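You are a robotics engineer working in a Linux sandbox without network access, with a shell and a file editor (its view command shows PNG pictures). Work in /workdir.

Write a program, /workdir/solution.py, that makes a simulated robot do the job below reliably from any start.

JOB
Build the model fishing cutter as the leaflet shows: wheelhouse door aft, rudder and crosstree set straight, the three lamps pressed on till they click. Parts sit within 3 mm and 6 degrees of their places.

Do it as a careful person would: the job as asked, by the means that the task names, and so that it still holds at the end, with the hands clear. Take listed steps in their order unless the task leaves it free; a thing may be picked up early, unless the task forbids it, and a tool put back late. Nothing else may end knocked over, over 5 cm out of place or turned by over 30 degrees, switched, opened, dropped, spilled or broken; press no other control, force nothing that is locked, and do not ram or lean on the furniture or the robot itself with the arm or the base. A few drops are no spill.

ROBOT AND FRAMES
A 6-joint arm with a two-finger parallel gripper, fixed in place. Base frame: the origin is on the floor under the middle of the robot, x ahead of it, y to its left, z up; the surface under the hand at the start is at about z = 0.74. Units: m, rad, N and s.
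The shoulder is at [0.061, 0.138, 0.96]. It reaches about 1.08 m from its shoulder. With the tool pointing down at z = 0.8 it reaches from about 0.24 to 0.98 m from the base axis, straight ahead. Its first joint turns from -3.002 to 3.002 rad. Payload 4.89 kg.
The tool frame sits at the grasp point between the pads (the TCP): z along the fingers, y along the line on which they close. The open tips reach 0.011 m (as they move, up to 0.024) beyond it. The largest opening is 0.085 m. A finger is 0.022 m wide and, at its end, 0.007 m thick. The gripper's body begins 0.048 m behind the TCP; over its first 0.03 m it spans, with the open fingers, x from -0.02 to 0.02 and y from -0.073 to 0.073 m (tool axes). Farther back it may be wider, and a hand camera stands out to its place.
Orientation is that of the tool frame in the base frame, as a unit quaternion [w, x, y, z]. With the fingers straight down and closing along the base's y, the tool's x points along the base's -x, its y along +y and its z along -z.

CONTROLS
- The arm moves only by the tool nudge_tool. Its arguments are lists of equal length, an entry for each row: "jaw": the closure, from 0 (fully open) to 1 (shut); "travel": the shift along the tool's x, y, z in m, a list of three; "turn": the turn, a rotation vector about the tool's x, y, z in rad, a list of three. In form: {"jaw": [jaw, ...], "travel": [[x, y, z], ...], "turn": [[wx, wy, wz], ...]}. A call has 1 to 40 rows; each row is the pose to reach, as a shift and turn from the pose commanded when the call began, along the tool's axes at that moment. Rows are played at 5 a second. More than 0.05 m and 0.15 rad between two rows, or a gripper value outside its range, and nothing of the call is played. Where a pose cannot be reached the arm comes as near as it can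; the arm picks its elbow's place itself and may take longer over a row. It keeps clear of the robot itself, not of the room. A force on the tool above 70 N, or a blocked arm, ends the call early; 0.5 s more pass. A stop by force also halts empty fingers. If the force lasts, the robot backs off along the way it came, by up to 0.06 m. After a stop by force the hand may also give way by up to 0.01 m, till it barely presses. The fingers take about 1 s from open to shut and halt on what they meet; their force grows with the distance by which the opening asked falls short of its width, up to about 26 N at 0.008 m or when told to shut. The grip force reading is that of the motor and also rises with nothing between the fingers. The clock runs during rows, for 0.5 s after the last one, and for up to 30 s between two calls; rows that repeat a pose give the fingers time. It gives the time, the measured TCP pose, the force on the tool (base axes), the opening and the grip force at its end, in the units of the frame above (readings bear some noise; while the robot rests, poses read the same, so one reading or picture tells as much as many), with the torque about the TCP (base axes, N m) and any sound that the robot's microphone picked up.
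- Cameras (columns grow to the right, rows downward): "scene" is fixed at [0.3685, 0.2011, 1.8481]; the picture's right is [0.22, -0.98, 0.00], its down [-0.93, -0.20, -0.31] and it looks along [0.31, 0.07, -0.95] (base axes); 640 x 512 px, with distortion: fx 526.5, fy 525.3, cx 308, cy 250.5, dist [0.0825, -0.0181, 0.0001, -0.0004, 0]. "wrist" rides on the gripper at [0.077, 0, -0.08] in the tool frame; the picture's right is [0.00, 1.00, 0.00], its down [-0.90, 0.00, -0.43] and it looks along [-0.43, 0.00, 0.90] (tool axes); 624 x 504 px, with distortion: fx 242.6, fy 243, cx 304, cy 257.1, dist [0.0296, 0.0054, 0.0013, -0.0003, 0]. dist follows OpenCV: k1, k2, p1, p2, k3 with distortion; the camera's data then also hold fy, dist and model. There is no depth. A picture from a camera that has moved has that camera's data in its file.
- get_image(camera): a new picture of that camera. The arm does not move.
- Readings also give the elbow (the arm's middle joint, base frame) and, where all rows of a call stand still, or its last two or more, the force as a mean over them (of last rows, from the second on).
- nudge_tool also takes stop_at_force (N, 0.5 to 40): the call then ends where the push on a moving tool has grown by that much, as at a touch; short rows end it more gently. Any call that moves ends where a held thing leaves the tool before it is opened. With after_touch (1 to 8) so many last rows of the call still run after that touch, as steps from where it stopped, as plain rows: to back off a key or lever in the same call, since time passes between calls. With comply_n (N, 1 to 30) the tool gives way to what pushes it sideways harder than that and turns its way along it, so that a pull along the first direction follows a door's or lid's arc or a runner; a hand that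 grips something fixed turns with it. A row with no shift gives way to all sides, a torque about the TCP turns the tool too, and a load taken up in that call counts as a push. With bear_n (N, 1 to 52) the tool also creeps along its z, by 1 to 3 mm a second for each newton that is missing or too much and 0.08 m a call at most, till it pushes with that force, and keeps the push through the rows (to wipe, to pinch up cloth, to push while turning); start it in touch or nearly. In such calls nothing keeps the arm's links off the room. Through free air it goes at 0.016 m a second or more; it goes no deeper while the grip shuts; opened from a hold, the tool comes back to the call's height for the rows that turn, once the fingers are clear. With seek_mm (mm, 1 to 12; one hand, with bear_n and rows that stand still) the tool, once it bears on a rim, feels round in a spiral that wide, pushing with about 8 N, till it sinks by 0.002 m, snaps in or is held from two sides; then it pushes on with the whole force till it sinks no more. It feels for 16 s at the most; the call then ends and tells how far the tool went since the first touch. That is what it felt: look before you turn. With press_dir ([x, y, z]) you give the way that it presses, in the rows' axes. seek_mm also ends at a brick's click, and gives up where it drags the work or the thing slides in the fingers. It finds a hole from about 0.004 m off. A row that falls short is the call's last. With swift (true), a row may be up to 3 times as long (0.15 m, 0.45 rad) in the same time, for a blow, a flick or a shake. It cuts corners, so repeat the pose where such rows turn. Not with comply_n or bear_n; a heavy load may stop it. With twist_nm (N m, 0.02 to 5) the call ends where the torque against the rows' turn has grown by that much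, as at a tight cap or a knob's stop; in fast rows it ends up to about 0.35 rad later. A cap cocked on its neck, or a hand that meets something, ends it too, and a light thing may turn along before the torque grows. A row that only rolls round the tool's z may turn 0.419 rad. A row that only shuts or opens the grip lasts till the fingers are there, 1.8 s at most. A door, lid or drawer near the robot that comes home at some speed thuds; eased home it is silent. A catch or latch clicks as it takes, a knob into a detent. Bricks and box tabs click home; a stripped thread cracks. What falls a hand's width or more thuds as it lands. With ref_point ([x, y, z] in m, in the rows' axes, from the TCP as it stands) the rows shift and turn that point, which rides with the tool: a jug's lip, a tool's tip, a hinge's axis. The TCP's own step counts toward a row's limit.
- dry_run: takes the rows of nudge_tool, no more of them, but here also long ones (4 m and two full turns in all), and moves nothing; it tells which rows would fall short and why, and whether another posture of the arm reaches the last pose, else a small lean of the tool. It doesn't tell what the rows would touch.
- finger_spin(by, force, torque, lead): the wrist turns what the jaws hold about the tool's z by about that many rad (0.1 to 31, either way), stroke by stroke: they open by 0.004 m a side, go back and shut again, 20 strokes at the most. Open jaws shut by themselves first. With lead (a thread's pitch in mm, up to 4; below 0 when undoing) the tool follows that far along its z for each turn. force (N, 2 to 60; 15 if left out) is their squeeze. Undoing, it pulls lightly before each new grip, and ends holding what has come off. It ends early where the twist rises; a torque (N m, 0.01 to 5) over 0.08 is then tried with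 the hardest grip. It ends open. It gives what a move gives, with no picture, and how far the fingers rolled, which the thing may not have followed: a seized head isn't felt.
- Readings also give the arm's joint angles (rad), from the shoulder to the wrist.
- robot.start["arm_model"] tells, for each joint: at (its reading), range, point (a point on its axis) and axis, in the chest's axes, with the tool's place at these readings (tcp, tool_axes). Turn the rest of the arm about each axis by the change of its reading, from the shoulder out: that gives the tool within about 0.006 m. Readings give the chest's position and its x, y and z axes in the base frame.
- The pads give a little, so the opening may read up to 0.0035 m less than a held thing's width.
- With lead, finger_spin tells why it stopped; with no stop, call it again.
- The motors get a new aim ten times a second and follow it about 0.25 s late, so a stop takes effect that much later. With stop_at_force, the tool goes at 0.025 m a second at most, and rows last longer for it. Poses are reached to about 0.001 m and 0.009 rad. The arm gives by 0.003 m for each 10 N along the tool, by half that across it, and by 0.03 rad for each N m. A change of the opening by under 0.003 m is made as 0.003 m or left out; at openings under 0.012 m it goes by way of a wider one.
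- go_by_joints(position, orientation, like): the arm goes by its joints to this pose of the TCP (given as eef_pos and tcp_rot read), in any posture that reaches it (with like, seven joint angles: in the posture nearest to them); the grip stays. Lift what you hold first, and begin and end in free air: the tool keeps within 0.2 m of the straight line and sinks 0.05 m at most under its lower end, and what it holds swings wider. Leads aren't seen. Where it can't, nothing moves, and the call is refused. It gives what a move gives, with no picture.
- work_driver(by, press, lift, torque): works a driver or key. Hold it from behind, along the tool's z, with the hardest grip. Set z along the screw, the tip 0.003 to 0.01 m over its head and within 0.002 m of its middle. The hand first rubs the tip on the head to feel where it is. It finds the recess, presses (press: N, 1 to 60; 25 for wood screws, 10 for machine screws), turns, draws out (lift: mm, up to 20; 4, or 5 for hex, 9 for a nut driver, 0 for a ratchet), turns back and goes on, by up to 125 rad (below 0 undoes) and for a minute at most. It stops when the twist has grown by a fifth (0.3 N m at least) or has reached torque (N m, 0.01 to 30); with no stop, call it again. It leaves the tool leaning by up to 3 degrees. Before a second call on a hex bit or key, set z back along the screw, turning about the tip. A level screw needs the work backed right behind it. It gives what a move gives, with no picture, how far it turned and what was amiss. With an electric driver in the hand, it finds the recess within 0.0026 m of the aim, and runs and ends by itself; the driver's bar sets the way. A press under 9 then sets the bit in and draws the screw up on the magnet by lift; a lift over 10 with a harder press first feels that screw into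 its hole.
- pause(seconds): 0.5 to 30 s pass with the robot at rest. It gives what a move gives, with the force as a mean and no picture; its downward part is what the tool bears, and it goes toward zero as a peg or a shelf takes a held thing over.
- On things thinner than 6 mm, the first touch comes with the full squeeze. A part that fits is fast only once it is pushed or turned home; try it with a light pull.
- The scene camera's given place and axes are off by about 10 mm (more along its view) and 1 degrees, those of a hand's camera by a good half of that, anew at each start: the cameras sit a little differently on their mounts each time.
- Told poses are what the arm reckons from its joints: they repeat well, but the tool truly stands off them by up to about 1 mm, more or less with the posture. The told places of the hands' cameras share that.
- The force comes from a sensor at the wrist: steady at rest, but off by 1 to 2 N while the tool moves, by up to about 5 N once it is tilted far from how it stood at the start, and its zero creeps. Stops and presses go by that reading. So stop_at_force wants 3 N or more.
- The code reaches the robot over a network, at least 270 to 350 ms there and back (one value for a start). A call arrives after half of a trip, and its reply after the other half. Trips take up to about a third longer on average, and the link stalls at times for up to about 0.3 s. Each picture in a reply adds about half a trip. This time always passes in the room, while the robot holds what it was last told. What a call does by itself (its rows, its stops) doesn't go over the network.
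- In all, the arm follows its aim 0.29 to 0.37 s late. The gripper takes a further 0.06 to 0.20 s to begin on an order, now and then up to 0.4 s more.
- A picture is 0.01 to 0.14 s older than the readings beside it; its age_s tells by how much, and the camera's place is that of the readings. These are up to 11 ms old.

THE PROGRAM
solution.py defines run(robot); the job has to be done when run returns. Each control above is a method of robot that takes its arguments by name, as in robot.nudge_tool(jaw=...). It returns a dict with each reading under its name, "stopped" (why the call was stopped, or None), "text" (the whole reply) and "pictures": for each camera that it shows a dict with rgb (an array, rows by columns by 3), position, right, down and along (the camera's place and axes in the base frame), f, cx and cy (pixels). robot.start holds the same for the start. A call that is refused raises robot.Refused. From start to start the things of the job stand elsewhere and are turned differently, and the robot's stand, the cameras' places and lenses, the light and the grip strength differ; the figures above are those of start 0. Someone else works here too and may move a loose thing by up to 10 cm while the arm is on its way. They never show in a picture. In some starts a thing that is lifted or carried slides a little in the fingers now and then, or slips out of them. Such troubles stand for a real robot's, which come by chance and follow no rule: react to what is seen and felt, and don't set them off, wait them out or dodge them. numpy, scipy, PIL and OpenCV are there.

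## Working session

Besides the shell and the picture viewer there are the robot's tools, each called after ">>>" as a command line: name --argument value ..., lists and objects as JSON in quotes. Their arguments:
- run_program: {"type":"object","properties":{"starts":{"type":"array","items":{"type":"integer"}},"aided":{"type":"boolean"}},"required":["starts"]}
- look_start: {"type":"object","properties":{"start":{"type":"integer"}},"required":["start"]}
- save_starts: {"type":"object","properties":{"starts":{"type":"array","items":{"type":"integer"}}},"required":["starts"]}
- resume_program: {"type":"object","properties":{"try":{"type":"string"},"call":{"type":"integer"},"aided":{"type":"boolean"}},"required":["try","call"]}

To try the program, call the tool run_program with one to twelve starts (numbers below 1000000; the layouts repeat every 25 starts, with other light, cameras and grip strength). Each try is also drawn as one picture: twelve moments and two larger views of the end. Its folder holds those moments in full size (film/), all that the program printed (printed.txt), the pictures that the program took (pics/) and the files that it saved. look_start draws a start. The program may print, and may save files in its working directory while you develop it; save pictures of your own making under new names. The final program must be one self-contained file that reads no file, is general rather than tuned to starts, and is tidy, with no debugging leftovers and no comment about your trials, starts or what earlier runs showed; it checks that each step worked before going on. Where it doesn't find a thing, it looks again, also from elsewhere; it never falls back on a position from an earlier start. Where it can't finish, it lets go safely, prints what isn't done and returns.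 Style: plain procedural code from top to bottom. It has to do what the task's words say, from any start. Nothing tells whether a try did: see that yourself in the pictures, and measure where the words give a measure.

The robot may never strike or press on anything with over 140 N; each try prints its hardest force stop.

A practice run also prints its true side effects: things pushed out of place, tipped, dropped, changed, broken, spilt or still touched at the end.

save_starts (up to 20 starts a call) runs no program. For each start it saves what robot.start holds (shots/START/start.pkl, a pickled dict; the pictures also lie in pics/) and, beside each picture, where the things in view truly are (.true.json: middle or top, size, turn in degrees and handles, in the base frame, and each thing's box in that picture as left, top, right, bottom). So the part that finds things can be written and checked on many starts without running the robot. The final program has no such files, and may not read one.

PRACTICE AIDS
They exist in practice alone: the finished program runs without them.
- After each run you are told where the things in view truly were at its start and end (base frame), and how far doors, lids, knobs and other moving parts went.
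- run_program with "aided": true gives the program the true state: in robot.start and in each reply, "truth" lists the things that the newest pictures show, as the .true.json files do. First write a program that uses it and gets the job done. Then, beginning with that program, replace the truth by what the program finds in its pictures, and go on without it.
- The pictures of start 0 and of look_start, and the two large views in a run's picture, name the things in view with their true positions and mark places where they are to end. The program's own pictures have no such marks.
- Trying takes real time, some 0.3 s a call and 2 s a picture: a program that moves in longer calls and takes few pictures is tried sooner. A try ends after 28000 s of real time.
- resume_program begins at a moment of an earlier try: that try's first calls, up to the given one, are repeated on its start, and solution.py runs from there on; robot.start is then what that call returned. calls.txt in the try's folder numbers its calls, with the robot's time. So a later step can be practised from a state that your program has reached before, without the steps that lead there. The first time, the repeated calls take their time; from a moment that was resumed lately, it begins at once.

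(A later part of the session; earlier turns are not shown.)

>>> run_program --starts '[12,13,14,15,16]'

```text
start 12: the program ran to its end; ended at 1678 s after 394 calls; force stops 0; side effects: none; picture: runs/025_start12/film.png
truly, at the start (base frame, m): cutter hull middle [0.753, -0.639, 0.821], turned -51.0 degrees; engine casing middle [0.405, -0.899, 0.76], turned -156.0 degrees; wheelhouse middle [0.441, -0.561, 0.76], turned 68.0 degrees; wheelhouse roof middle [0.301, -0.711, 0.744], turned -51.0 degrees; funnel middle [0.39, -0.661, 0.764], turned 152.0 degrees; fish hatch middle [0.54, -0.686, 0.755], turned -41.0 degrees; lifebuoy middle [0.634, -0.697, 0.745], turned -148.0 degrees; fish box middle [0.248, -0.605, 0.751], turned -170.0 degrees; fish box middle [0.365, -0.594, 0.751], turned -162.0 degrees; capstan middle [0.419, -0.446, 0.752], turned 52.0 degrees; main mast middle [0.852, -0.39, 0.822], turned -135.0 degrees; crosstree middle [0.218, -0.786, 0.744], turned 70.0 degrees; mizzen mast middle [0.836, -0.326, 0.82], turned -135.0 degrees; danish flag middle [0.786, -0.297, 0.782], turned -135.0 degrees; rudder middle [0.747, -0.255, 0.792], turned -135.0 degrees; red side lamp middle [0.493, -0.37, 0.747], turned 59.0 degrees
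truly, at the end (base frame, m): cutter hull middle [0.707, -0.641, 0.821], turned -43.0 degrees; engine casing middle [0.648, -0.586, 0.842], turned -43.0 degrees; wheelhouse middle [0.633, -0.572, 0.862], turned -43.0 degrees; wheelhouse roof middle [0.633, -0.573, 0.886], turned -43.0 degrees; funnel middle [0.672, -0.607, 0.866], turned -171.0 degrees; fish hatch middle [0.711, -0.644, 0.842], turned -43.0 degrees; lifebuoy middle [0.634, -0.697, 0.745], turned -148.0 degrees; fish box middle [0.248, -0.605, 0.751], turned -170.0 degrees; fish box middle [0.748, -0.678, 0.835], turned -43.0 degrees; capstan middle [0.443, -0.543, 0.751], turned -135.0 degrees; main mast middle [0.852, -0.39, 0.822], turned -136.0 degrees; crosstree middle [0.218, -0.786, 0.744], turned 70.0 degrees; mizzen mast middle [0.836, -0.326, 0.82], turned -136.0 degrees; danish flag middle [0.786, -0.296, 0.782], turned -136.0 degrees; rudder middle [0.555, -0.493, 0.798], turned -58.0 degrees; red side lamp middle [0.644, -0.561, 0.904], turned -102.0 degrees
Not done (the capstan would not go in its place): capstan, upper box, lifebuoy, mizzen mast, main mast, flag, crosstree, yellow lamp.

start 13: the program ran to its end; ended at 1227 s after 245 calls; force stops 0; side effects: none; picture: runs/025_start13/film.png
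truly, at the start (base frame, m): cutter hull middle [0.604, -0.51, 0.821], turned 144.0 degrees; engine casing middle [0.309, -0.772, 0.76], turned 161.0 degrees; wheelhouse middle [0.406, -0.856, 0.76], turned -41.0 degrees; wheelhouse roof middle [0.226, -0.5, 0.744], turned -103.0 degrees; funnel middle [0.532, -0.625, 0.764], turned 145.0 degrees; fish hatch middle [0.07, -0.849, 0.755], turned -58.0 degrees; lifebuoy middle [0.583, -0.692, 0.745], turned -16.0 degrees; fish box middle [0.217, -0.83, 0.751], turned 99.0 degrees; fish box middle [0.298, -0.649, 0.751], turned -137.0 degrees; capstan middle [0.398, -0.355, 0.752], turned 130.0 degrees; main mast middle [0.733, -0.299, 0.822], turned -139.0 degrees; crosstree middle [0.126, -0.622, 0.744], turned -19.0 degrees; mizzen mast middle [0.722, -0.234, 0.82], turned -139.0 degrees; danish flag middle [0.674, -0.201, 0.782], turned -139.0 degrees; rudder middle [0.638, -0.157, 0.792], turned -139.0 degrees; red side lamp middle [0.507, -0.263, 0.747], turned -104.0 degrees
truly, at the end (base frame, m): cutter hull middle [0.604, -0.51, 0.821], turned 144.0 degrees; engine casing middle [0.67, -0.557, 0.842], turned 145.0 degrees; wheelhouse middle [0.406, -0.856, 0.76], turned -41.0 degrees; wheelhouse roof middle [0.226, -0.5, 0.744], turned -103.0 degrees; funnel middle [0.532, -0.625, 0.764], turned 145.0 degrees; fish hatch middle [0.07, -0.849, 0.755], turned -58.0 degrees; lifebuoy middle [0.583, -0.692, 0.745], turned -16.0 degrees; fish box middle [0.217, -0.83, 0.751], turned 99.0 degrees; fish box middle [0.298, -0.649, 0.751], turned -137.0 degrees; capstan middle [0.398, -0.355, 0.752], turned 130.0 degrees; main mast middle [0.731, -0.298, 0.822], turned -140.0 degrees; crosstree middle [0.126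, -0.622, 0.744], turned -19.0 degrees; mizzen mast middle [0.72, -0.233, 0.82], turned -140.0 degrees; danish flag middle [0.672, -0.2, 0.781], turned -141.0 degrees; rudder middle [0.606, -0.181, 0.792], turned 39.0 degrees; red side lamp middle [0.507, -0.263, 0.747], turned -104.0 degrees
Not done (the rudder would not go in its place): rudder, wheelhouse, funnel, roof, green lamp, red lamp, hatch, box, capstan, upper box, lifebuoy, mizzen mast, main mast, flag, crosstree, yellow lamp.

start 14: the program ran to its end; ended at 1279 s after 277 calls; force stops 0; side effects: none; picture: runs/025_start14/film.png
truly, at the start (base frame, m): cutter hull middle [0.562, -0.654, 0.821], turned -135.0 degrees; engine casing middle [0.372, -0.923, 0.76], turned 68.0 degrees; wheelhouse middle [0.349, -0.812, 0.76], turned -165.0 degrees; wheelhouse roof middle [0.242, -0.868, 0.744], turned 83.0 degrees; funnel middle [0.672, -0.437, 0.764], turned 168.0 degrees; fish hatch middle [0.487, -0.441, 0.755], turned 58.0 degrees; lifebuoy middle [0.544, -0.808, 0.745], turned 132.0 degrees; fish box middle [0.397, -0.55, 0.751], turned 105.0 degrees; fish box middle [0.364, -0.654, 0.751], turned 110.0 degrees; capstan middle [0.5, -0.566, 0.752], turned -130.0 degrees; main mast middle [0.841, -0.458, 0.822], turned -133.0 degrees; crosstree middle [0.274, -0.658, 0.744], turned -163.0 degrees; mizzen mast middle [0.823, -0.394, 0.82], turned -133.0 degrees; danish flag middle [0.771, -0.367, 0.782], turned -133.0 degrees; rudder middle [0.731, -0.327, 0.792], turned -133.0 degrees; red side lamp middle [0.784, -0.66, 0.747], turned 120.0 degrees
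truly, at the end (base frame, m): cutter hull middle [0.562, -0.654, 0.821], turned -135.0 degrees; engine casing middle [0.619, -0.597, 0.842], turned -135.0 degrees; wheelhouse middle [0.633, -0.583, 0.862], turned -135.0 degrees; wheelhouse roof middle [0.633, -0.583, 0.886], turned 45.0 degrees; funnel middle [0.596, -0.62, 0.866], turned 94.0 degrees; fish hatch middle [0.487, -0.441, 0.755], turned 58.0 degrees; lifebuoy middle [0.544, -0.808, 0.745], turned 132.0 degrees; fish box middle [0.397, -0.55, 0.751], turned 105.0 degrees; fish box middle [0.364, -0.654, 0.751], turned 110.0 degrees; capstan middle [0.5, -0.566, 0.752], turned -130.0 degrees; main mast middle [0.841, -0.458, 0.822], turned -133.0 degrees; crosstree middle [0.274, -0.658, 0.744], turned -163.0 degrees; mizzen mast middle [0.823, -0.394, 0.82], turned -133.0 degrees; danish flag middle [0.771, -0.367, 0.782], turned -133.0 degrees; rudder middle [0.712, -0.504, 0.798], turned -135.0 degrees; red side lamp middle [0.784, -0.66, 0.747], turned 120.0 degrees
Not done (the red lamp would not go in its place): red lamp, hatch, box, capstan, upper box, lifebuoy, mizzen mast, main mast, flag, crosstree, yellow lamp.

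start 15: the program ran to its end; ended at 1490 s after 477 calls; force stops 0; side effects: none; picture: runs/025_start15/film.png
truly, at the start (base frame, m): cutter hull middle [0.52, -0.595, 0.821], turned 47.0 degrees; engine casing middle [0.206, -0.93, 0.76], turned 124.0 degrees; wheelhouse middle [0.304, -0.778, 0.76], turned 86.0 degrees; wheelhouse roof middle [0.339, -0.582, 0.744], turned -180.0 degrees; funnel middle [0.289, -0.702, 0.764], turned -100.0 degrees; fish hatch middle [0.175, -0.771, 0.755], turned -150.0 degrees; lifebuoy middle [0.365, -0.861, 0.745], turned 161.0 degrees; fish box middle [0.251, -0.557, 0.751], turned 127.0 degrees; fish box middle [0.47, -0.482, 0.751], turned 159.0 degrees; capstan middle [0.52, -0.746, 0.752], turned -64.0 degrees; main mast middle [0.779, -0.397, 0.822], turned -118.0 degrees; crosstree middle [0.084, -0.843, 0.744], turned -150.0 degrees; mizzen mast middle [0.745, -0.34, 0.82], turned -118.0 degrees; danish flag middle [0.689, -0.327, 0.782], turned -118.0 degrees; rudder middle [0.639, -0.298, 0.792], turned -118.0 degrees; red side lamp middle [0.538, -0.337, 0.747], turned -100.0 degrees
truly, at the end (base frame, m): cutter hull middle [0.52, -0.595, 0.821], turned 47.0 degrees; engine casing middle [0.466, -0.654, 0.842], turned 47.0 degrees; wheelhouse middle [0.452, -0.669, 0.862], turned 47.0 degrees; wheelhouse roof middle [0.451, -0.669, 0.886], turned -133.0 degrees; funnel middle [0.487, -0.63, 0.866], turned -124.0 degrees; fish hatch middle [0.525, -0.59, 0.842], turned -133.0 degrees; lifebuoy middle [0.525, -0.591, 0.848], turned 142.0 degrees; fish box middle [0.558, -0.554, 0.853], turned 48.0 degrees; fish box middle [0.559, -0.554, 0.835], turned -132.0 degrees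; capstan middle [0.616, -0.492, 0.834], turned 60.0 degrees; main mast middle [0.586, -0.524, 0.892], turned -132.0 degrees; crosstree middle [0.585, -0.524, 0.931], turned -133.0 degrees; mizzen mast middle [0.393, -0.733, 0.89], turned 47.0 degrees; danish flag middle [0.401, -0.725, 0.957], turned 48.0 degrees; rudder middle [0.375, -0.751, 0.798], turned 46.0 degrees; red side lamp middle [0.44, -0.658, 0.904], turned 108.0 degrees
The cutter is built.

start 16: the program ran to its end; ended at 2105 s after 494 calls; force stops 0; side effects: none; picture: runs/025_start16/film.png
truly, at the start (base frame, m): cutter hull middle [0.538, -0.556, 0.821], turned -138.0 degrees; engine casing middle [0.481, -0.79, 0.76], turned -142.0 degrees; wheelhouse middle [0.347, -0.846, 0.76], turned 140.0 degrees; wheelhouse roof middle [0.177, -0.664, 0.744], turned -158.0 degrees; funnel middle [0.571, -0.328, 0.764], turned -55.0 degrees; fish hatch middle [0.367, -0.952, 0.755], turned -39.0 degrees; lifebuoy middle [0.771, -0.617, 0.745], turned -27.0 degrees; fish box middle [0.245, -0.584, 0.751], turned -179.0 degrees; fish box middle [0.625, -0.687, 0.751], turned -134.0 degrees; capstan middle [0.704, -0.372, 0.752], turned -10.0 degrees; main mast middle [0.897, -0.406, 0.822], turned -136.0 degrees; crosstree middle [0.247, -0.944, 0.744], turned 160.0 degrees; mizzen mast middle [0.881, -0.341, 0.82], turned -136.0 degrees; danish flag middle [0.832, -0.312, 0.782], turned -136.0 degrees; rudder middle [0.793, -0.269, 0.792], turned -136.0 degrees; red side lamp middle [0.632, -0.631, 0.747], turned -154.0 degrees
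truly, at the end (base frame, m): cutter hull middle [0.532, -0.554, 0.821], turned -141.0 degrees; engine casing middle [0.595, -0.503, 0.842], turned -142.0 degrees; wheelhouse middle [0.61, -0.491, 0.862], turned -140.0 degrees; wheelhouse roof middle [0.61, -0.492, 0.886], turned -141.0 degrees; funnel middle [0.57, -0.523, 0.866], turned -121.0 degrees; fish hatch middle [0.527, -0.558, 0.842], turned 39.0 degrees; lifebuoy middle [0.526, -0.558, 0.848], turned -96.0 degrees; fish box middle [0.489, -0.59, 0.853], turned -141.0 degrees; fish box middle [0.488, -0.59, 0.835], turned -141.0 degrees; capstan middle [0.423, -0.643, 0.834], turned -76.0 degrees; main mast middle [0.457, -0.615, 0.892], turned -171.0 degrees; crosstree middle [0.457, -0.615, 0.931], turned -141.0 degrees; mizzen mast middle [0.678, -0.437, 0.89], turned -141.0 degrees; danish flag middle [0.669, -0.444, 0.956], turned -139.0 degrees; rudder middle [0.697, -0.421, 0.798], turned -141.0 degrees; red side lamp middle [0.62, -0.504, 0.904], turned 89.0 degrees
Not done (the yellow lamp would not go in its place): yellow lamp.
```

```bash
cd /workdir/runs; ls 025_start12 | head -20; for s in 12 13 14 16; do echo == $s; cat 025_start$s/printed.txt | tail -5; ls 025_start$s/pics | wc -l; done; head -c 1500 025_start12/calls.txt
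```

```text
calls.txt
film
film.png
pics
printed.txt
solution.py
== 12
Not done (the capstan would not go in its place): capstan, upper box, lifebuoy, mizzen mast, main mast, flag, crosstree, yellow lamp.
166
== 13
Not done (the rudder would not go in its place): rudder, wheelhouse, funnel, roof, green lamp, red lamp, hatch, box, capstan, upper box, lifebuoy, mizzen mast, main mast, flag, crosstree, yellow lamp.
102
== 14
Not done (the red lamp would not go in its place): red lamp, hatch, box, capstan, upper box, lifebuoy, mizzen mast, main mast, flag, crosstree, yellow lamp.
174
== 16
Not done (the yellow lamp would not go in its place): yellow lamp.
268
1 6.4 s nudge_tool
2 6.8 s get_image
3 10.1 s nudge_tool
4 10.5 s get_image
5 13.9 s nudge_tool
6 14.4 s get_image
7 21.0 s nudge_tool
8 21.5 s get_image
9 24.8 s nudge_tool
10 25.2 s get_image
11 28.6 s nudge_tool
12 28.9 s get_image
13 32.3 s nudge_tool
14 32.7 s get_image
15 43.3 s nudge_tool
16 43.7 s get_image
17 48.8 s nudge_tool
18 49.3 s get_image
19 57.1 s nudge_tool
20 57.5 s get_image
21 64.8 s nudge_tool
22 65.3 s get_image
23 103.9 s nudge_tool
24 108.5 s nudge_tool
25 108.8 s get_image
26 112.8 s nudge_tool
27 115.3 s nudge_tool
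28 117.5 s nudge_tool
29 123.8 s nudge_tool
30 126.4 s nudge_tool
31 128.1 s nudge_tool
32 131.0 s nudge_tool
33 133.3 s nudge_tool
34 135.8 s nudge_tool
35 136.3 s get_image
36 141.3 s nudge_tool
37 141.7 s get_image
38 145.9 s nudge_tool
39 148.3 s nudge_tool
40 150.6 s nudge_tool
41 154.3 s nudge_tool
42 157.0 s nudge_tool
43 157.4 s get_image
44 159.9 s nudge_tool
45 169.0 s nudge_tool
46 171.3 s nudge_tool
47 173.8 s nudge_tool
48 174.2 s get_image
49 181.3 s nudge_tool
50 181.8 s get_image
51 185.9 s nudge_tool
52 188.2 s nudge_tool
53 191.2 s nudge_tool
54 193.8 s nudge_tool
55 199.0 s nudge_tool
56 201.8 s nudge_tool
57 204.4 s nudge_tool
58 204.8 s get_image
59 207.3 s nudge_tool
60 213.7 s nudge_tool
61 216.1 s nudge_tool
62 218.6 s nudge_tool
63 219.0 s get_image
64 225.8 s nudge_tool
65 226.3 s get_image
66 230.4 s nudge_tool
67 232.9 s nudge_tool
68 235.2 s nudge_tool
69 241.7 s nudge_tool
70 244.6 s nudge_tool
71 245.0 s ge
```

View /workdir/runs/025_start12/film.png

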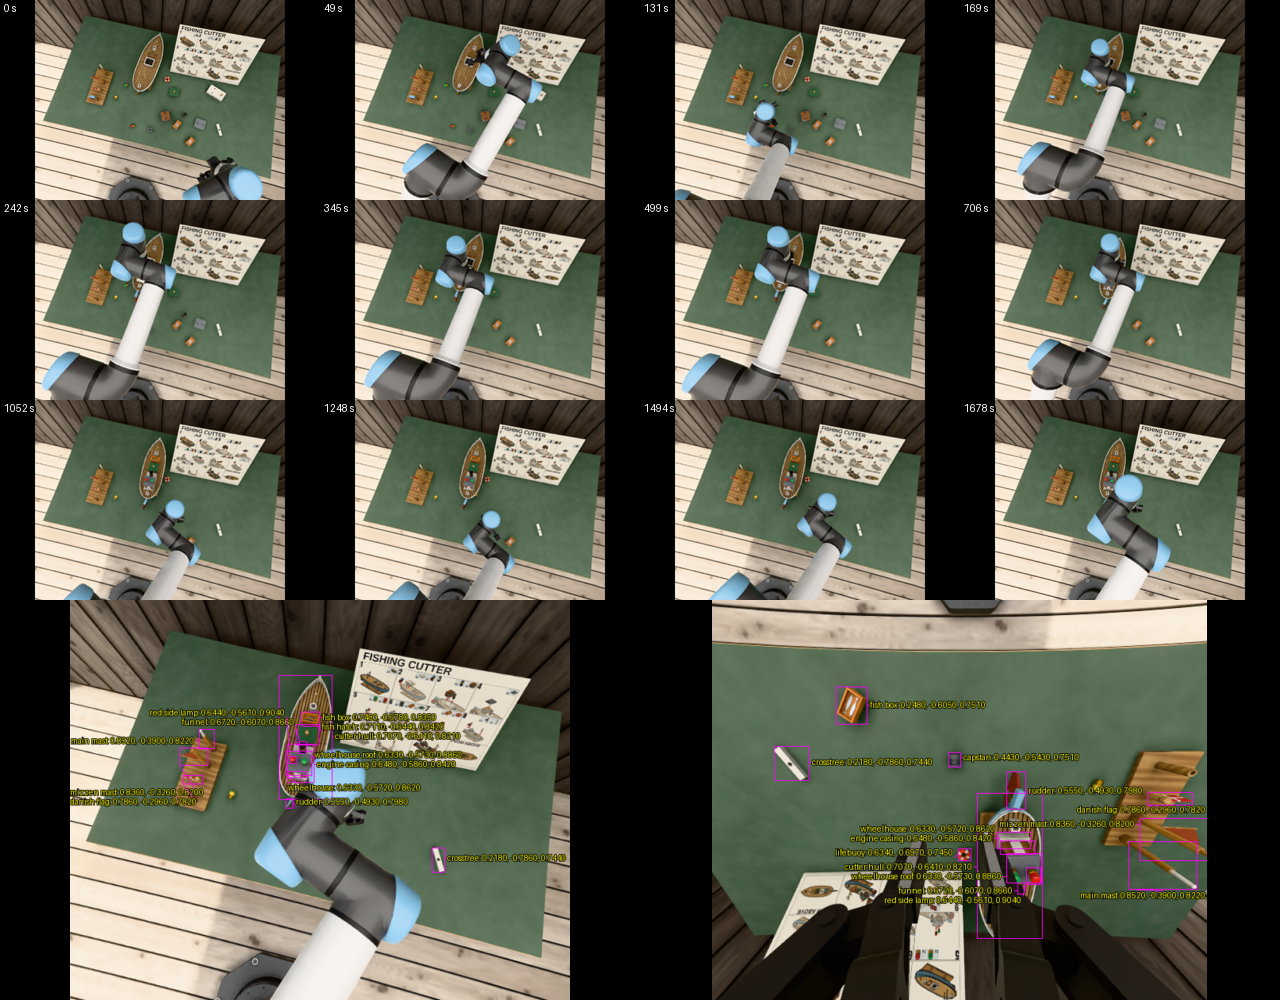

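View /workdir/runs/025_start13/film.png

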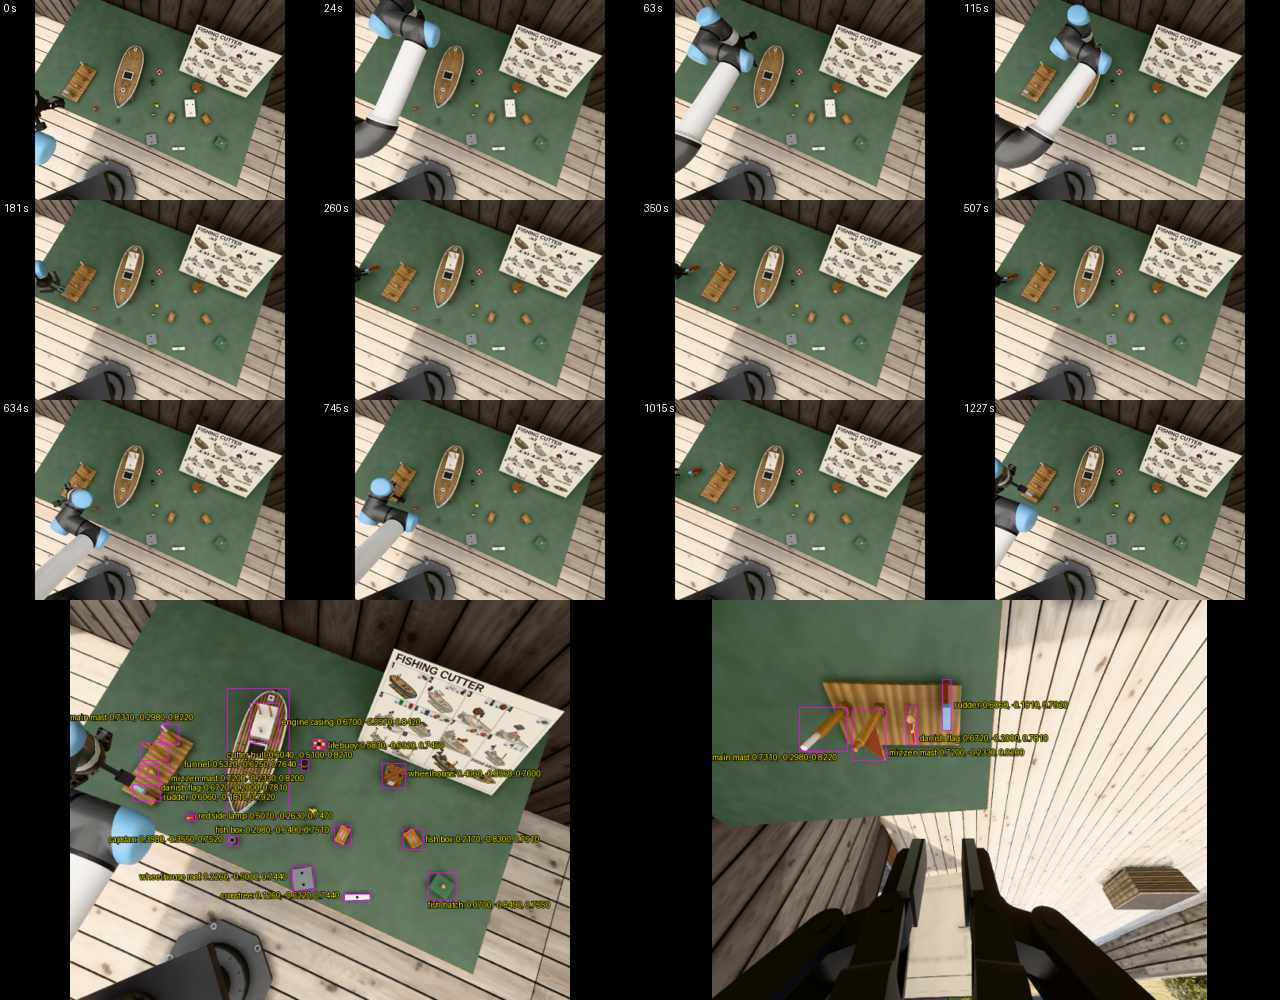

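View /workdir/runs/025_start14/film.png

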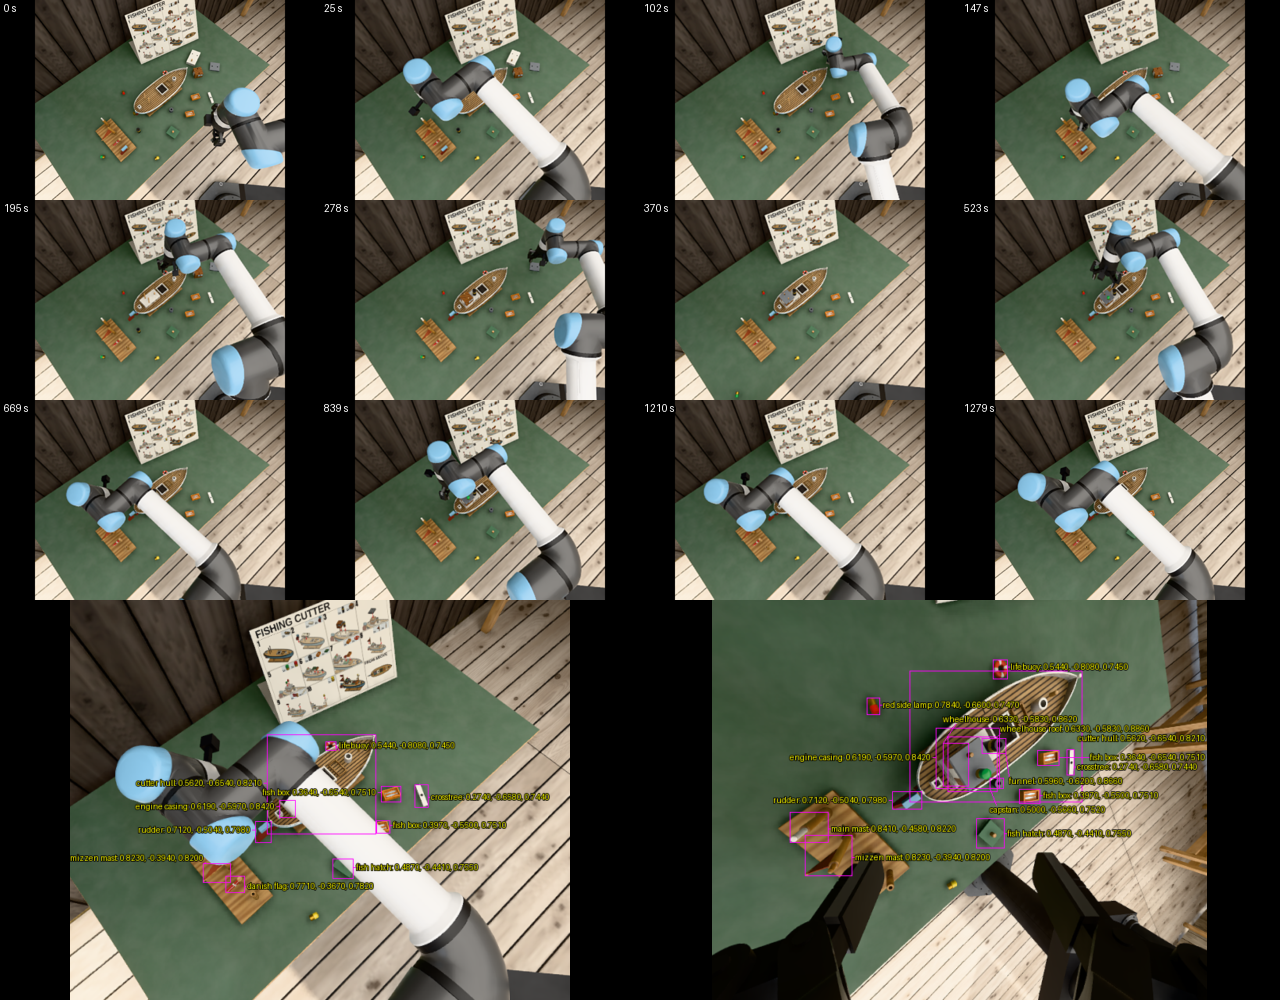

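View /workdir/runs/025_start16/film.png

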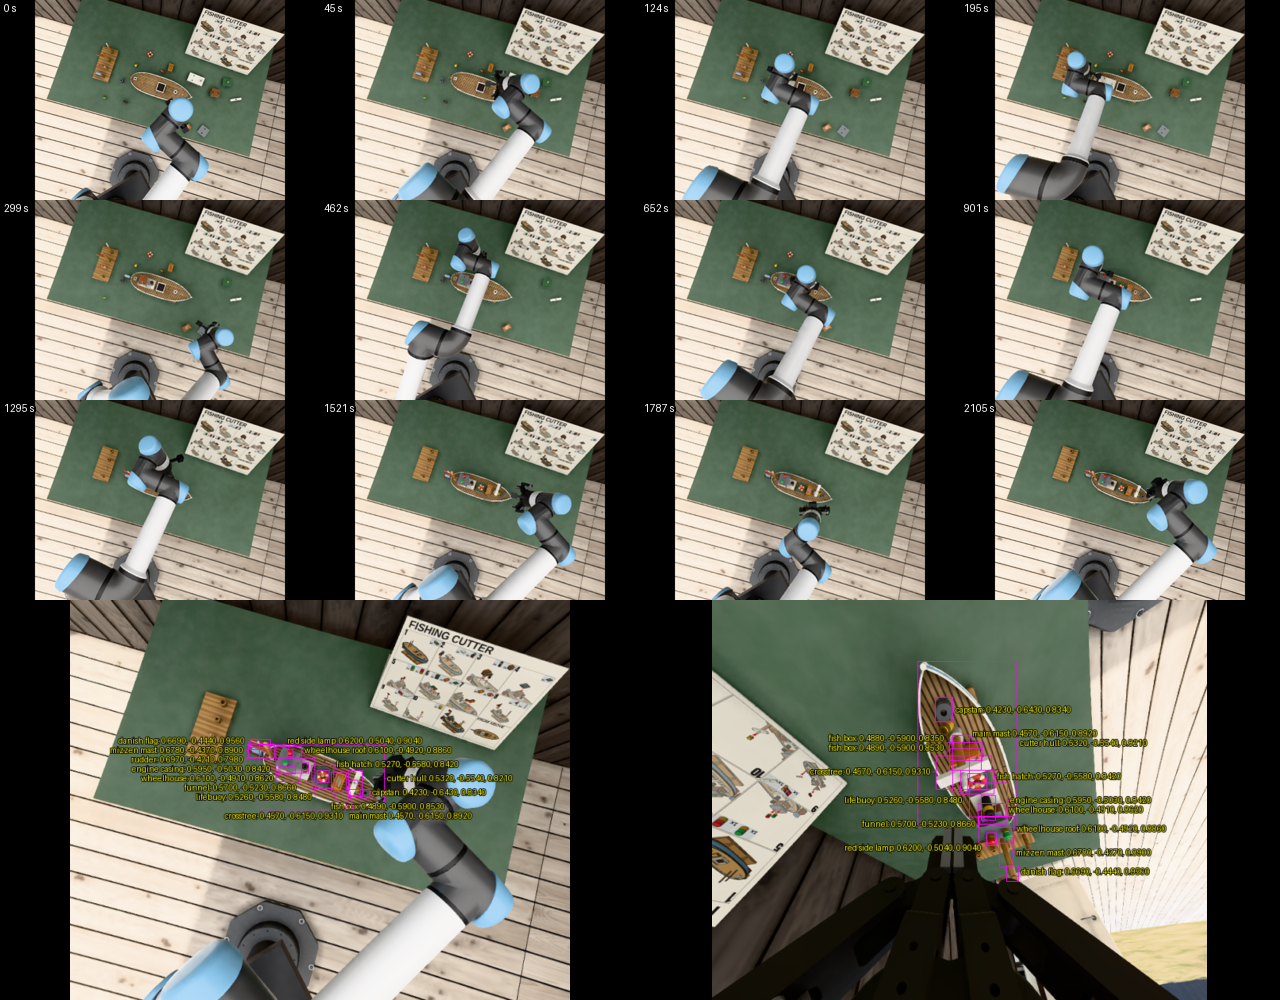

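>>> save_starts --starts '[12,13,14,15,16]'

```text
shots/12: start.pkl, pics/000_scene.true.json, pics/000_wrist.true.json
shots/13: start.pkl, pics/000_scene.true.json, pics/000_wrist.true.json
shots/14: start.pkl, pics/000_scene.true.json, pics/000_wrist.true.json
shots/15: start.pkl, pics/000_scene.true.json, pics/000_wrist.true.json
shots/16: start.pkl, pics/000_scene.true.json, pics/000_wrist.true.json
```

```bash
cd /workdir/dev; cat h.py; cat t13.py; cat p9_dev.py; ls ../shots
```

```text
import os
os.environ['OMP_NUM_THREADS']='1'; os.environ['OPENBLAS_NUM_THREADS']='1'
import pickle, sys, time, json, glob
_a=sys.argv; sys.argv=['x']; sys.path.insert(0,'/workdir/dev'); import mk; sys.argv=_a
open('/tmp/core.py','w').write(mk.src)
exec(compile(mk.src,'/tmp/core.py','exec'))
cv2.setNumThreads(1)
from geo import sheet
def log(*a):
    if VERBOSE or not str(a[0]).startswith('   '): print(*a,flush=True)
VERBOSE=bool(os.environ.get('V'))
NAMES={'cutter hull':'hull','engine casing':'casing','wheelhouse':'wheelhouse','wheelhouse roof':'roof','funnel':'funnel','fish hatch':'hatch','lifebuoy':'lifebuoy','fish box':'box','capstan':'capstan','main mast':'main mast','crosstree':'crosstree','mizzen mast':'mizzen mast','danish flag':'flag','rudder':'rudder','red side lamp':'red lamp','green side lamp':'green lamp'}
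def as_view(v,width=85.2):
    return dict(raw=v['raw'],rgb=np.float32(v['raw'])*state['gain'],hand=v['hand'],lens=v['lens'],dist=v['dist'],camera=state['camera'],fingers=[dict(shape=shape(finger_solids(width,0.8)),pose=np.eye(4),on='hand')])
def loadv(f):
    d=pickle.load(open(f,'rb')); thaw(d['state']); return as_view(d['view'],state['width'])
def overlay(v,shown,k=3,pad=15,box=None,reach=2):
    E=[outline(v,t,all_but(known(),*shown)+shown) for t in shown]
    uv=np.vstack([e['uv'] for e in E]+[np.zeros((0,2))])
    if box is None:
        if len(uv)==0: uv=np.array([[100,100.]])
        lo=np.maximum(uv.min(0)-pad,0).astype(int); hi=(uv.max(0)+pad).astype(int)
    else: lo,hi=np.array(box[:2]),np.array(box[2:])
    im=cv2.resize(v['raw'][lo[1]:hi[1],lo[0]:hi[0]],None,fx=k,fy=k,interpolation=cv2.INTER_CUBIC).copy()
    for e in E:
        o,w=snap(v,e,reach)
        for p,a,b in zip(e['uv'],o,w):
            q=(p-lo+0.5)*k-0.5
            cv2.circle(im,(int(q[0]*8),int(q[1]*8)),8,(0,0,255) if (b>0 and abs(a)<1) else (255,0,255),-1,cv2.LINE_AA,3)
    return im
NAMES['masthead lamp']='yellow lamp'
def bbox_mid(t):
    c=t['shape']['corners']; return (c.min(0)+c.max(0))/2
def truth_of(d,t,view=None):
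    m=carry(where(t,view),bbox_mid(t))
    c=[u for u in d['truth'] or [] if NAMES.get(u['name'])==t['kind']]
    if not c: return None
    u=min(c,key=lambda u:length(np.array(u['centre'])*1000-m)); return np.array(u['centre'])*1000-m,u
exec(open('h.py').read())
for s in map(int,sys.argv[1:]):
    thaw(pickle.load(open('/tmp/state%d.pkl'%s,'rb')))
    out=[]; t0=time.time()
    for name,*_ in STEPS:
        item=state['kit'][name]; carrier,_,depth=step_of(item); txt=name[:8]; direct=False
        for k in range(4):
            plan=plan_move(item)
            if plan is None: txt+=' NONE'; break
            direct=plan['carrier'] is carrier
            txt+=' %s%d/%d(%.1f)'%('' if direct else 'R',*np.degrees([lean(where(item)@plan['hand']),lean(plan['end']@plan['hand'])]).round(),plan['cost'])
            if direct: break
            item.update(pose=plan['end'],on=None)
        item.update(pose=plan['end'] if plan and direct else seat_of(item),on=None); attach(item,carrier)
        out.append(txt)
    print(s,round(time.time()-t0),' | '.join(out),flush=True)

# DEV ------------------------------------------------------------
import pickle, time, os
np.set_printoptions(precision=2, suppress=True, linewidth=220)
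DEV = dict(calls=0, t=0, notes=[], file=None, t0=time.time())
RESUME = None
def log(*a):
    if DEV["file"] is None: DEV["file"] = open("log.txt", "w")
    print("%4d %4.0f" % (DEV["calls"], DEV["t"]), *a, file=DEV["file"], flush=True)
    if str(a[0]).startswith("!!"): DEV["notes"].append(" ".join(map(str, (DEV["calls"],) + a)))
def log_play(reply, end, n, options):
    DEV["t"] = reply["time"]
    log("   play", n, {k: v for k, v in options.items() if k != "press_dir"} or "", (state["hand"][:3, 3] - end[:3, 3]).round(1), np.round(reply["ft_force"], 1), round(state["width"], 1), reply["stopped"] or "",
        [l for l in reply["text"].splitlines() if "heard" in l] or "", reply.get("heard") or "")
def log_plan(item, plan, direct):
    log("  plan", direct, plan and (round(plan["cost"], 2), plan["width"], "lean", np.degrees([lean(where(item) @ plan["hand"]), lean(plan["end"] @ plan["hand"])]).round(), six(where(item))), "cpu", round(time.time() - DEV["t0"]))
def keep(view, picture):
    view["n"] = DEV["calls"]; view["raw"] = picture["rgb"]
    pickle.dump(dict(view={k: view[k] for k in ("raw", "hand", "lens", "dist")}, state=frozen(), truth=DEV.get("truth")), open("v%04d.pkl" % view["n"], "wb"))
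def frozen():
    names = {id(t): n for n, t in state["kit"].items()}
    d = {k: v for k, v in state.items() if k not in ("robot", "kit", "camera", "held")}
    d["camera"] = state["camera"]["pose"]; d["held"] = names.get(id(state["held"]))
    d["kit"] = {n: dict({k: v for k, v in t.items() if k not in ("shape", "on")}, on=names.get(id(t["on"]), t["on"])) for n, t in state["kit"].items()}
    return d
def thaw(d):
    kit = {n: dict(dict(doubt=0.0, nudged=0, hint=t["pose"]), **t, shape=SHAPES[t["kind"]]) for n, t in d["kit"].items()}
    for t in kit.values(): t["on"] = kit.get(t["on"], t["on"])
    state.update({k: v for k, v in d.items() if k not in ("kit", "camera", "held")}, kit=kit, camera=thing("camera", d["camera"], "hand"), held=kit.get(d["held"]))
def snapshot(item):
    pickle.dump(dict(state=frozen(), name=[n for n, t in state["kit"].items() if t is item][0], calls=DEV["calls"]), open("s%04d.pkl" % DEV["calls"], "wb"))
def restore():
    if RESUME is None: return False
    d = pickle.loads(RESUME); thaw(d["state"]); DEV["calls"] = d["calls"]; note(state["robot"].start)
    return True
def draw(view, shown, name, k=2):
    im = cv2.resize(view["raw"], None, fx=k, fy=k, interpolation=cv2.INTER_CUBIC).copy()
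    for t in shown:
        e = outline(view, t, known()); o, w = snap(view, e, 2)
        for p, a, b in zip(e["uv"], o, w):
            q = (p + 0.5) * k - 0.5
            cv2.circle(im, (int(q[0] * 8), int(q[1] * 8)), 7, (0, 0, 255) if (b > 0 and abs(a) < 1) else (255, 0, 255), -1, cv2.LINE_AA, 3)
    cv2.imwrite("o%04d_%s_%s.jpg" % (view["n"], name, shown[0]["kind"].replace(" ", "_")), im[:, :, ::-1])
def six(T): return np.r_[T[:3, 3], np.degrees(turn_of(T))].round(2)
class counting:
    def __init__(self, robot): self.robot = robot
    def __getattr__(self, name):
        a = getattr(self.robot, name)
        if name in ("nudge_tool", "get_image", "pause", "go_by_joints", "dry_run"):
            DEV["calls"] += 1
            def call(**k):
                r = a(**k); DEV["truth"] = r.get("truth"); return r
            return call
        return a
def report():
    print("; ".join(DEV["notes"])[-900:]); print("calls", DEV["calls"], "sim", round(DEV["t"]), "real", round(time.time() - DEV["t0"]))
    pickle.dump(frozen(), open("end.pkl", "wb"))
0
1
10
11
12
13
14
15
16
2
3
4
5
6
7
8
9
```

```bash
cd /workdir/runs; ls 025_start12/pics | head -8; cat 025_start12/pics/$(ls 025_start12/pics | grep json | sed -n 3p); ls /tmp/state*.pkl; cd ../dev; cat lv.py; cat geo.py | head -60; cat t45.py
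```

```text
000_scene.json
000_scene.png
000_wrist.json
000_wrist.png
003_wrist.json
003_wrist.png
005_wrist.json
005_wrist.png
{"position": [0.5448, -0.1008, 1.115], "right": [0.4582, 0.8889, 0.0027], "down": [0.803, -0.4153, 0.4274], "along": [0.381, -0.1937, -0.9041], "f": 242.6, "cx": 304.0, "cy": 257.1, "fy": 243.0, "dist": [0.0296, 0.0054, 0.0013, -0.0003, 0], "model": "radial", "age_s": 0.128}/tmp/state0.pkl
/tmp/state1.pkl
/tmp/state10.pkl
/tmp/state11.pkl
/tmp/state2.pkl
/tmp/state3.pkl
/tmp/state4.pkl
/tmp/state5.pkl
/tmp/state6.pkl
/tmp/state7.pkl
/tmp/state8.pkl
/tmp/state9.pkl
import sys,re
f=sys.argv[1]; a=int(sys.argv[2]) if len(sys.argv)>2 else 0; b=int(sys.argv[3]) if len(sys.argv)>3 else 10**6
full='f' in sys.argv[4:]
import os
if not os.path.exists(f): f='/workdir/runs/%s/log.txt'%f
for l in open(f):
    n=int(l[:4])
    if not a<=n<=b: continue
    body=l[10:].rstrip()
    if body.startswith('      ') or body.startswith(' stock') and float(body.split()[-1])>0.55: continue
    if not full:
        if body.startswith('   play') and not ('stopped' in body or 'heard' in body or 'bear' in body): continue
        if body.startswith('  go') and float(body.split('spare')[1].split()[0])>=0: continue
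        if body.startswith('  base') and float(body.split()[2])>0.7 and max(abs(float(x)) for x in re.findall(r'-?\d+\.?\d*',body.split('[')[1]))<1: continue
        if body.startswith('  off seat') and float(re.findall(r'-?\d+\.?\d*',body)[0])>30: continue
    body=body.replace('np.float64','').replace('array','').replace('the force on the tool changed by as much as was asked','F').replace("; the commanded pose now lies on the row's line, as far along as the tool got",'').replace('; the commanded pose is now the measured one','').replace('stop_at_force','saf')
    body=re.sub(r' +',' ',body).replace('[ ','[').replace(' ]',']')
    print(n,body[:230])
import numpy as np, cv2, pickle, json
np.set_printoptions(precision=4, suppress=True, linewidth=200)
def Kd(p): return np.array([[p['f'],0,p['cx']],[0,p['fy'],p['cy']],[0,0,1.]]), np.array(p['dist'],float)
def Rc(p):
    R=np.array([p['right'],p['down'],p['along']],float).T
    u,s,v=np.linalg.svd(R); return u@v
def ray(p,uv):
    K,d=Kd(p); x=cv2.undistortPoints(np.array(uv,float).reshape(-1,1,2),K,d).reshape(-1,2)
    r=np.c_[x,np.ones(len(x))]@Rc(p).T
    return r/np.linalg.norm(r,axis=1)[:,None]
def onz(p,uv,z):
    r=ray(p,uv); c=np.array(p['position']); return c+r*((z-c[2])/r[:,2])[:,None]
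def proj(p,X):
    K,d=Kd(p); Y=(np.array(X,float).reshape(-1,3)-p['position'])@Rc(p)
    return cv2.projectPoints(Y,np.zeros(3),np.zeros(3),K,d)[0].reshape(-1,2)
def sheet(ims,cols,name,scale=1.0,labels=None):
    out=[]
    for i,a in enumerate(ims):
        a=cv2.resize(a,None,fx=scale,fy=scale,interpolation=cv2.INTER_CUBIC if scale>1 else cv2.INTER_AREA).copy()
        if labels is not None: cv2.putText(a,str(labels[i]),(5,20),0,0.6,(255,255,0),2)
        out.append(a)
    h=max(a.shape[0] for a in out); w=max(a.shape[1] for a in out)
    out=[cv2.copyMakeBorder(a,0,h-a.shape[0],0,w-a.shape[1],0) for a in out]
    while len(out)%cols: out.append(np.zeros_like(out[0]))
    cv2.imwrite('/workdir/v/'+name,np.vstack([np.hstack(out[i:i+cols]) for i in range(0,len(out),cols)])[:,:,::-1])
from scipy.spatial.transform import Rotation as Rot
def load(path,x):
    sh=pickle.load(open(path,'rb'))
    for s in sh:
        R=Rc(s); s['told']=(R.copy(),np.array(s['position']))
        s['position']=s['position']+R@np.array(x[3:6]); R=R@Rot.from_rotvec(x[:3]).as_matrix()
        s['right'],s['down'],s['along']=R.T
    return sh
def frame(x,y,z,yaw):
    return Rot.from_euler('z',yaw,degrees=True).as_matrix(),np.array([x,y,z])
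def rect(s,F,axis,val,a,b,k=5,grid=10):
    """plane axis=val (mm) in frame F; a,b ranges in mm; k px per mm"""
    A=np.arange(a[0],a[1],1/k); B=np.arange(b[1],b[0],-1/k)
    AA,BB=np.meshgrid(A,B); V=np.full_like(AA,val)
    P={'z':(AA,BB,V),'y':(AA,V,BB),'x':(V,AA,BB)}[axis]
    X=np.stack(P,-1).reshape(-1,3)/1000@F[0].T+F[1]
    K,d=Kd(s); Y=(X-s['position'])@Rc(s); x=Y[:,0]/Y[:,2]; y=Y[:,1]/Y[:,2]; r=x*x+y*y; g=1+d[0]*r+d[1]*r*r
    u=(x*g+2*d[2]*x*y+d[3]*(r+2*x*x))*K[0,0]+K[0,2]; v=(y*g+d[2]*(r+2*y*y)+2*d[3]*x*y)*K[1,1]+K[1,2]
    im=cv2.remap(s['rgb'],u.reshape(AA.shape).astype('f4'),v.reshape(AA.shape).astype('f4'),cv2.INTER_CUBIC)
    o=im.copy()
    for t in range(int(np.ceil(a[0]/grid)*grid),int(a[1]),grid):
        c=int(round((t-a[0])*k)); cv2.line(o,(c,0),(c,o.shape[0]),(0,0,255),1); cv2.putText(im,str(t),(c+2,im.shape[0]-4),0,0.4,(255,0,255),1); cv2.putText(o,str(t),(c+2,im.shape[0]-4),0,0.4,(255,0,255),1)
    for t in range(int(np.ceil(b[0]/grid)*grid),int(b[1]),grid):
        c=int(round((b[1]-t)*k)); cv2.line(o,(0,c),(o.shape[1],c),(0,0,255),1); cv2.putText(im,str(t),(2,c-2),0,0.4,(255,0,255),1); cv2.putText(o,str(t),(2,c-2),0,0.4,(255,0,255),1)
    return cv2.addWeighted(im,0.7,o,0.3,0)
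X11=[0.0009,0.006,0.0104,-0.00138,0.00016,0.01732]
exec(open('h.py').read())
for run in sorted(glob.glob('/workdir/runs/0[12]*_*')):
    ss=sorted(glob.glob(run+'/s*.pkl')); vs=sorted(glob.glob(run+'/v*.pkl'))
    if not ss or not vs or int(os.path.basename(vs[0])[1:5])>10: continue
    try: thaw(pickle.load(open(ss[0],'rb'))['state'])
    except Exception as e: print(run,e); continue
    n=int(os.path.basename(ss[0])[1:5]); T=[]
    for f in vs:
        if int(os.path.basename(f)[1:5])<=n: T+=pickle.load(open(f,'rb'))['truth'] or []
    if not T: continue
    bad=[]
    for k,t in state['kit'].items():
        r=truth_of(dict(truth=T),t)
        if r and length(r[0][:2])>6 and k!='hull': bad.append((k,r[0].round()))
    print(run[14:],bad)
```

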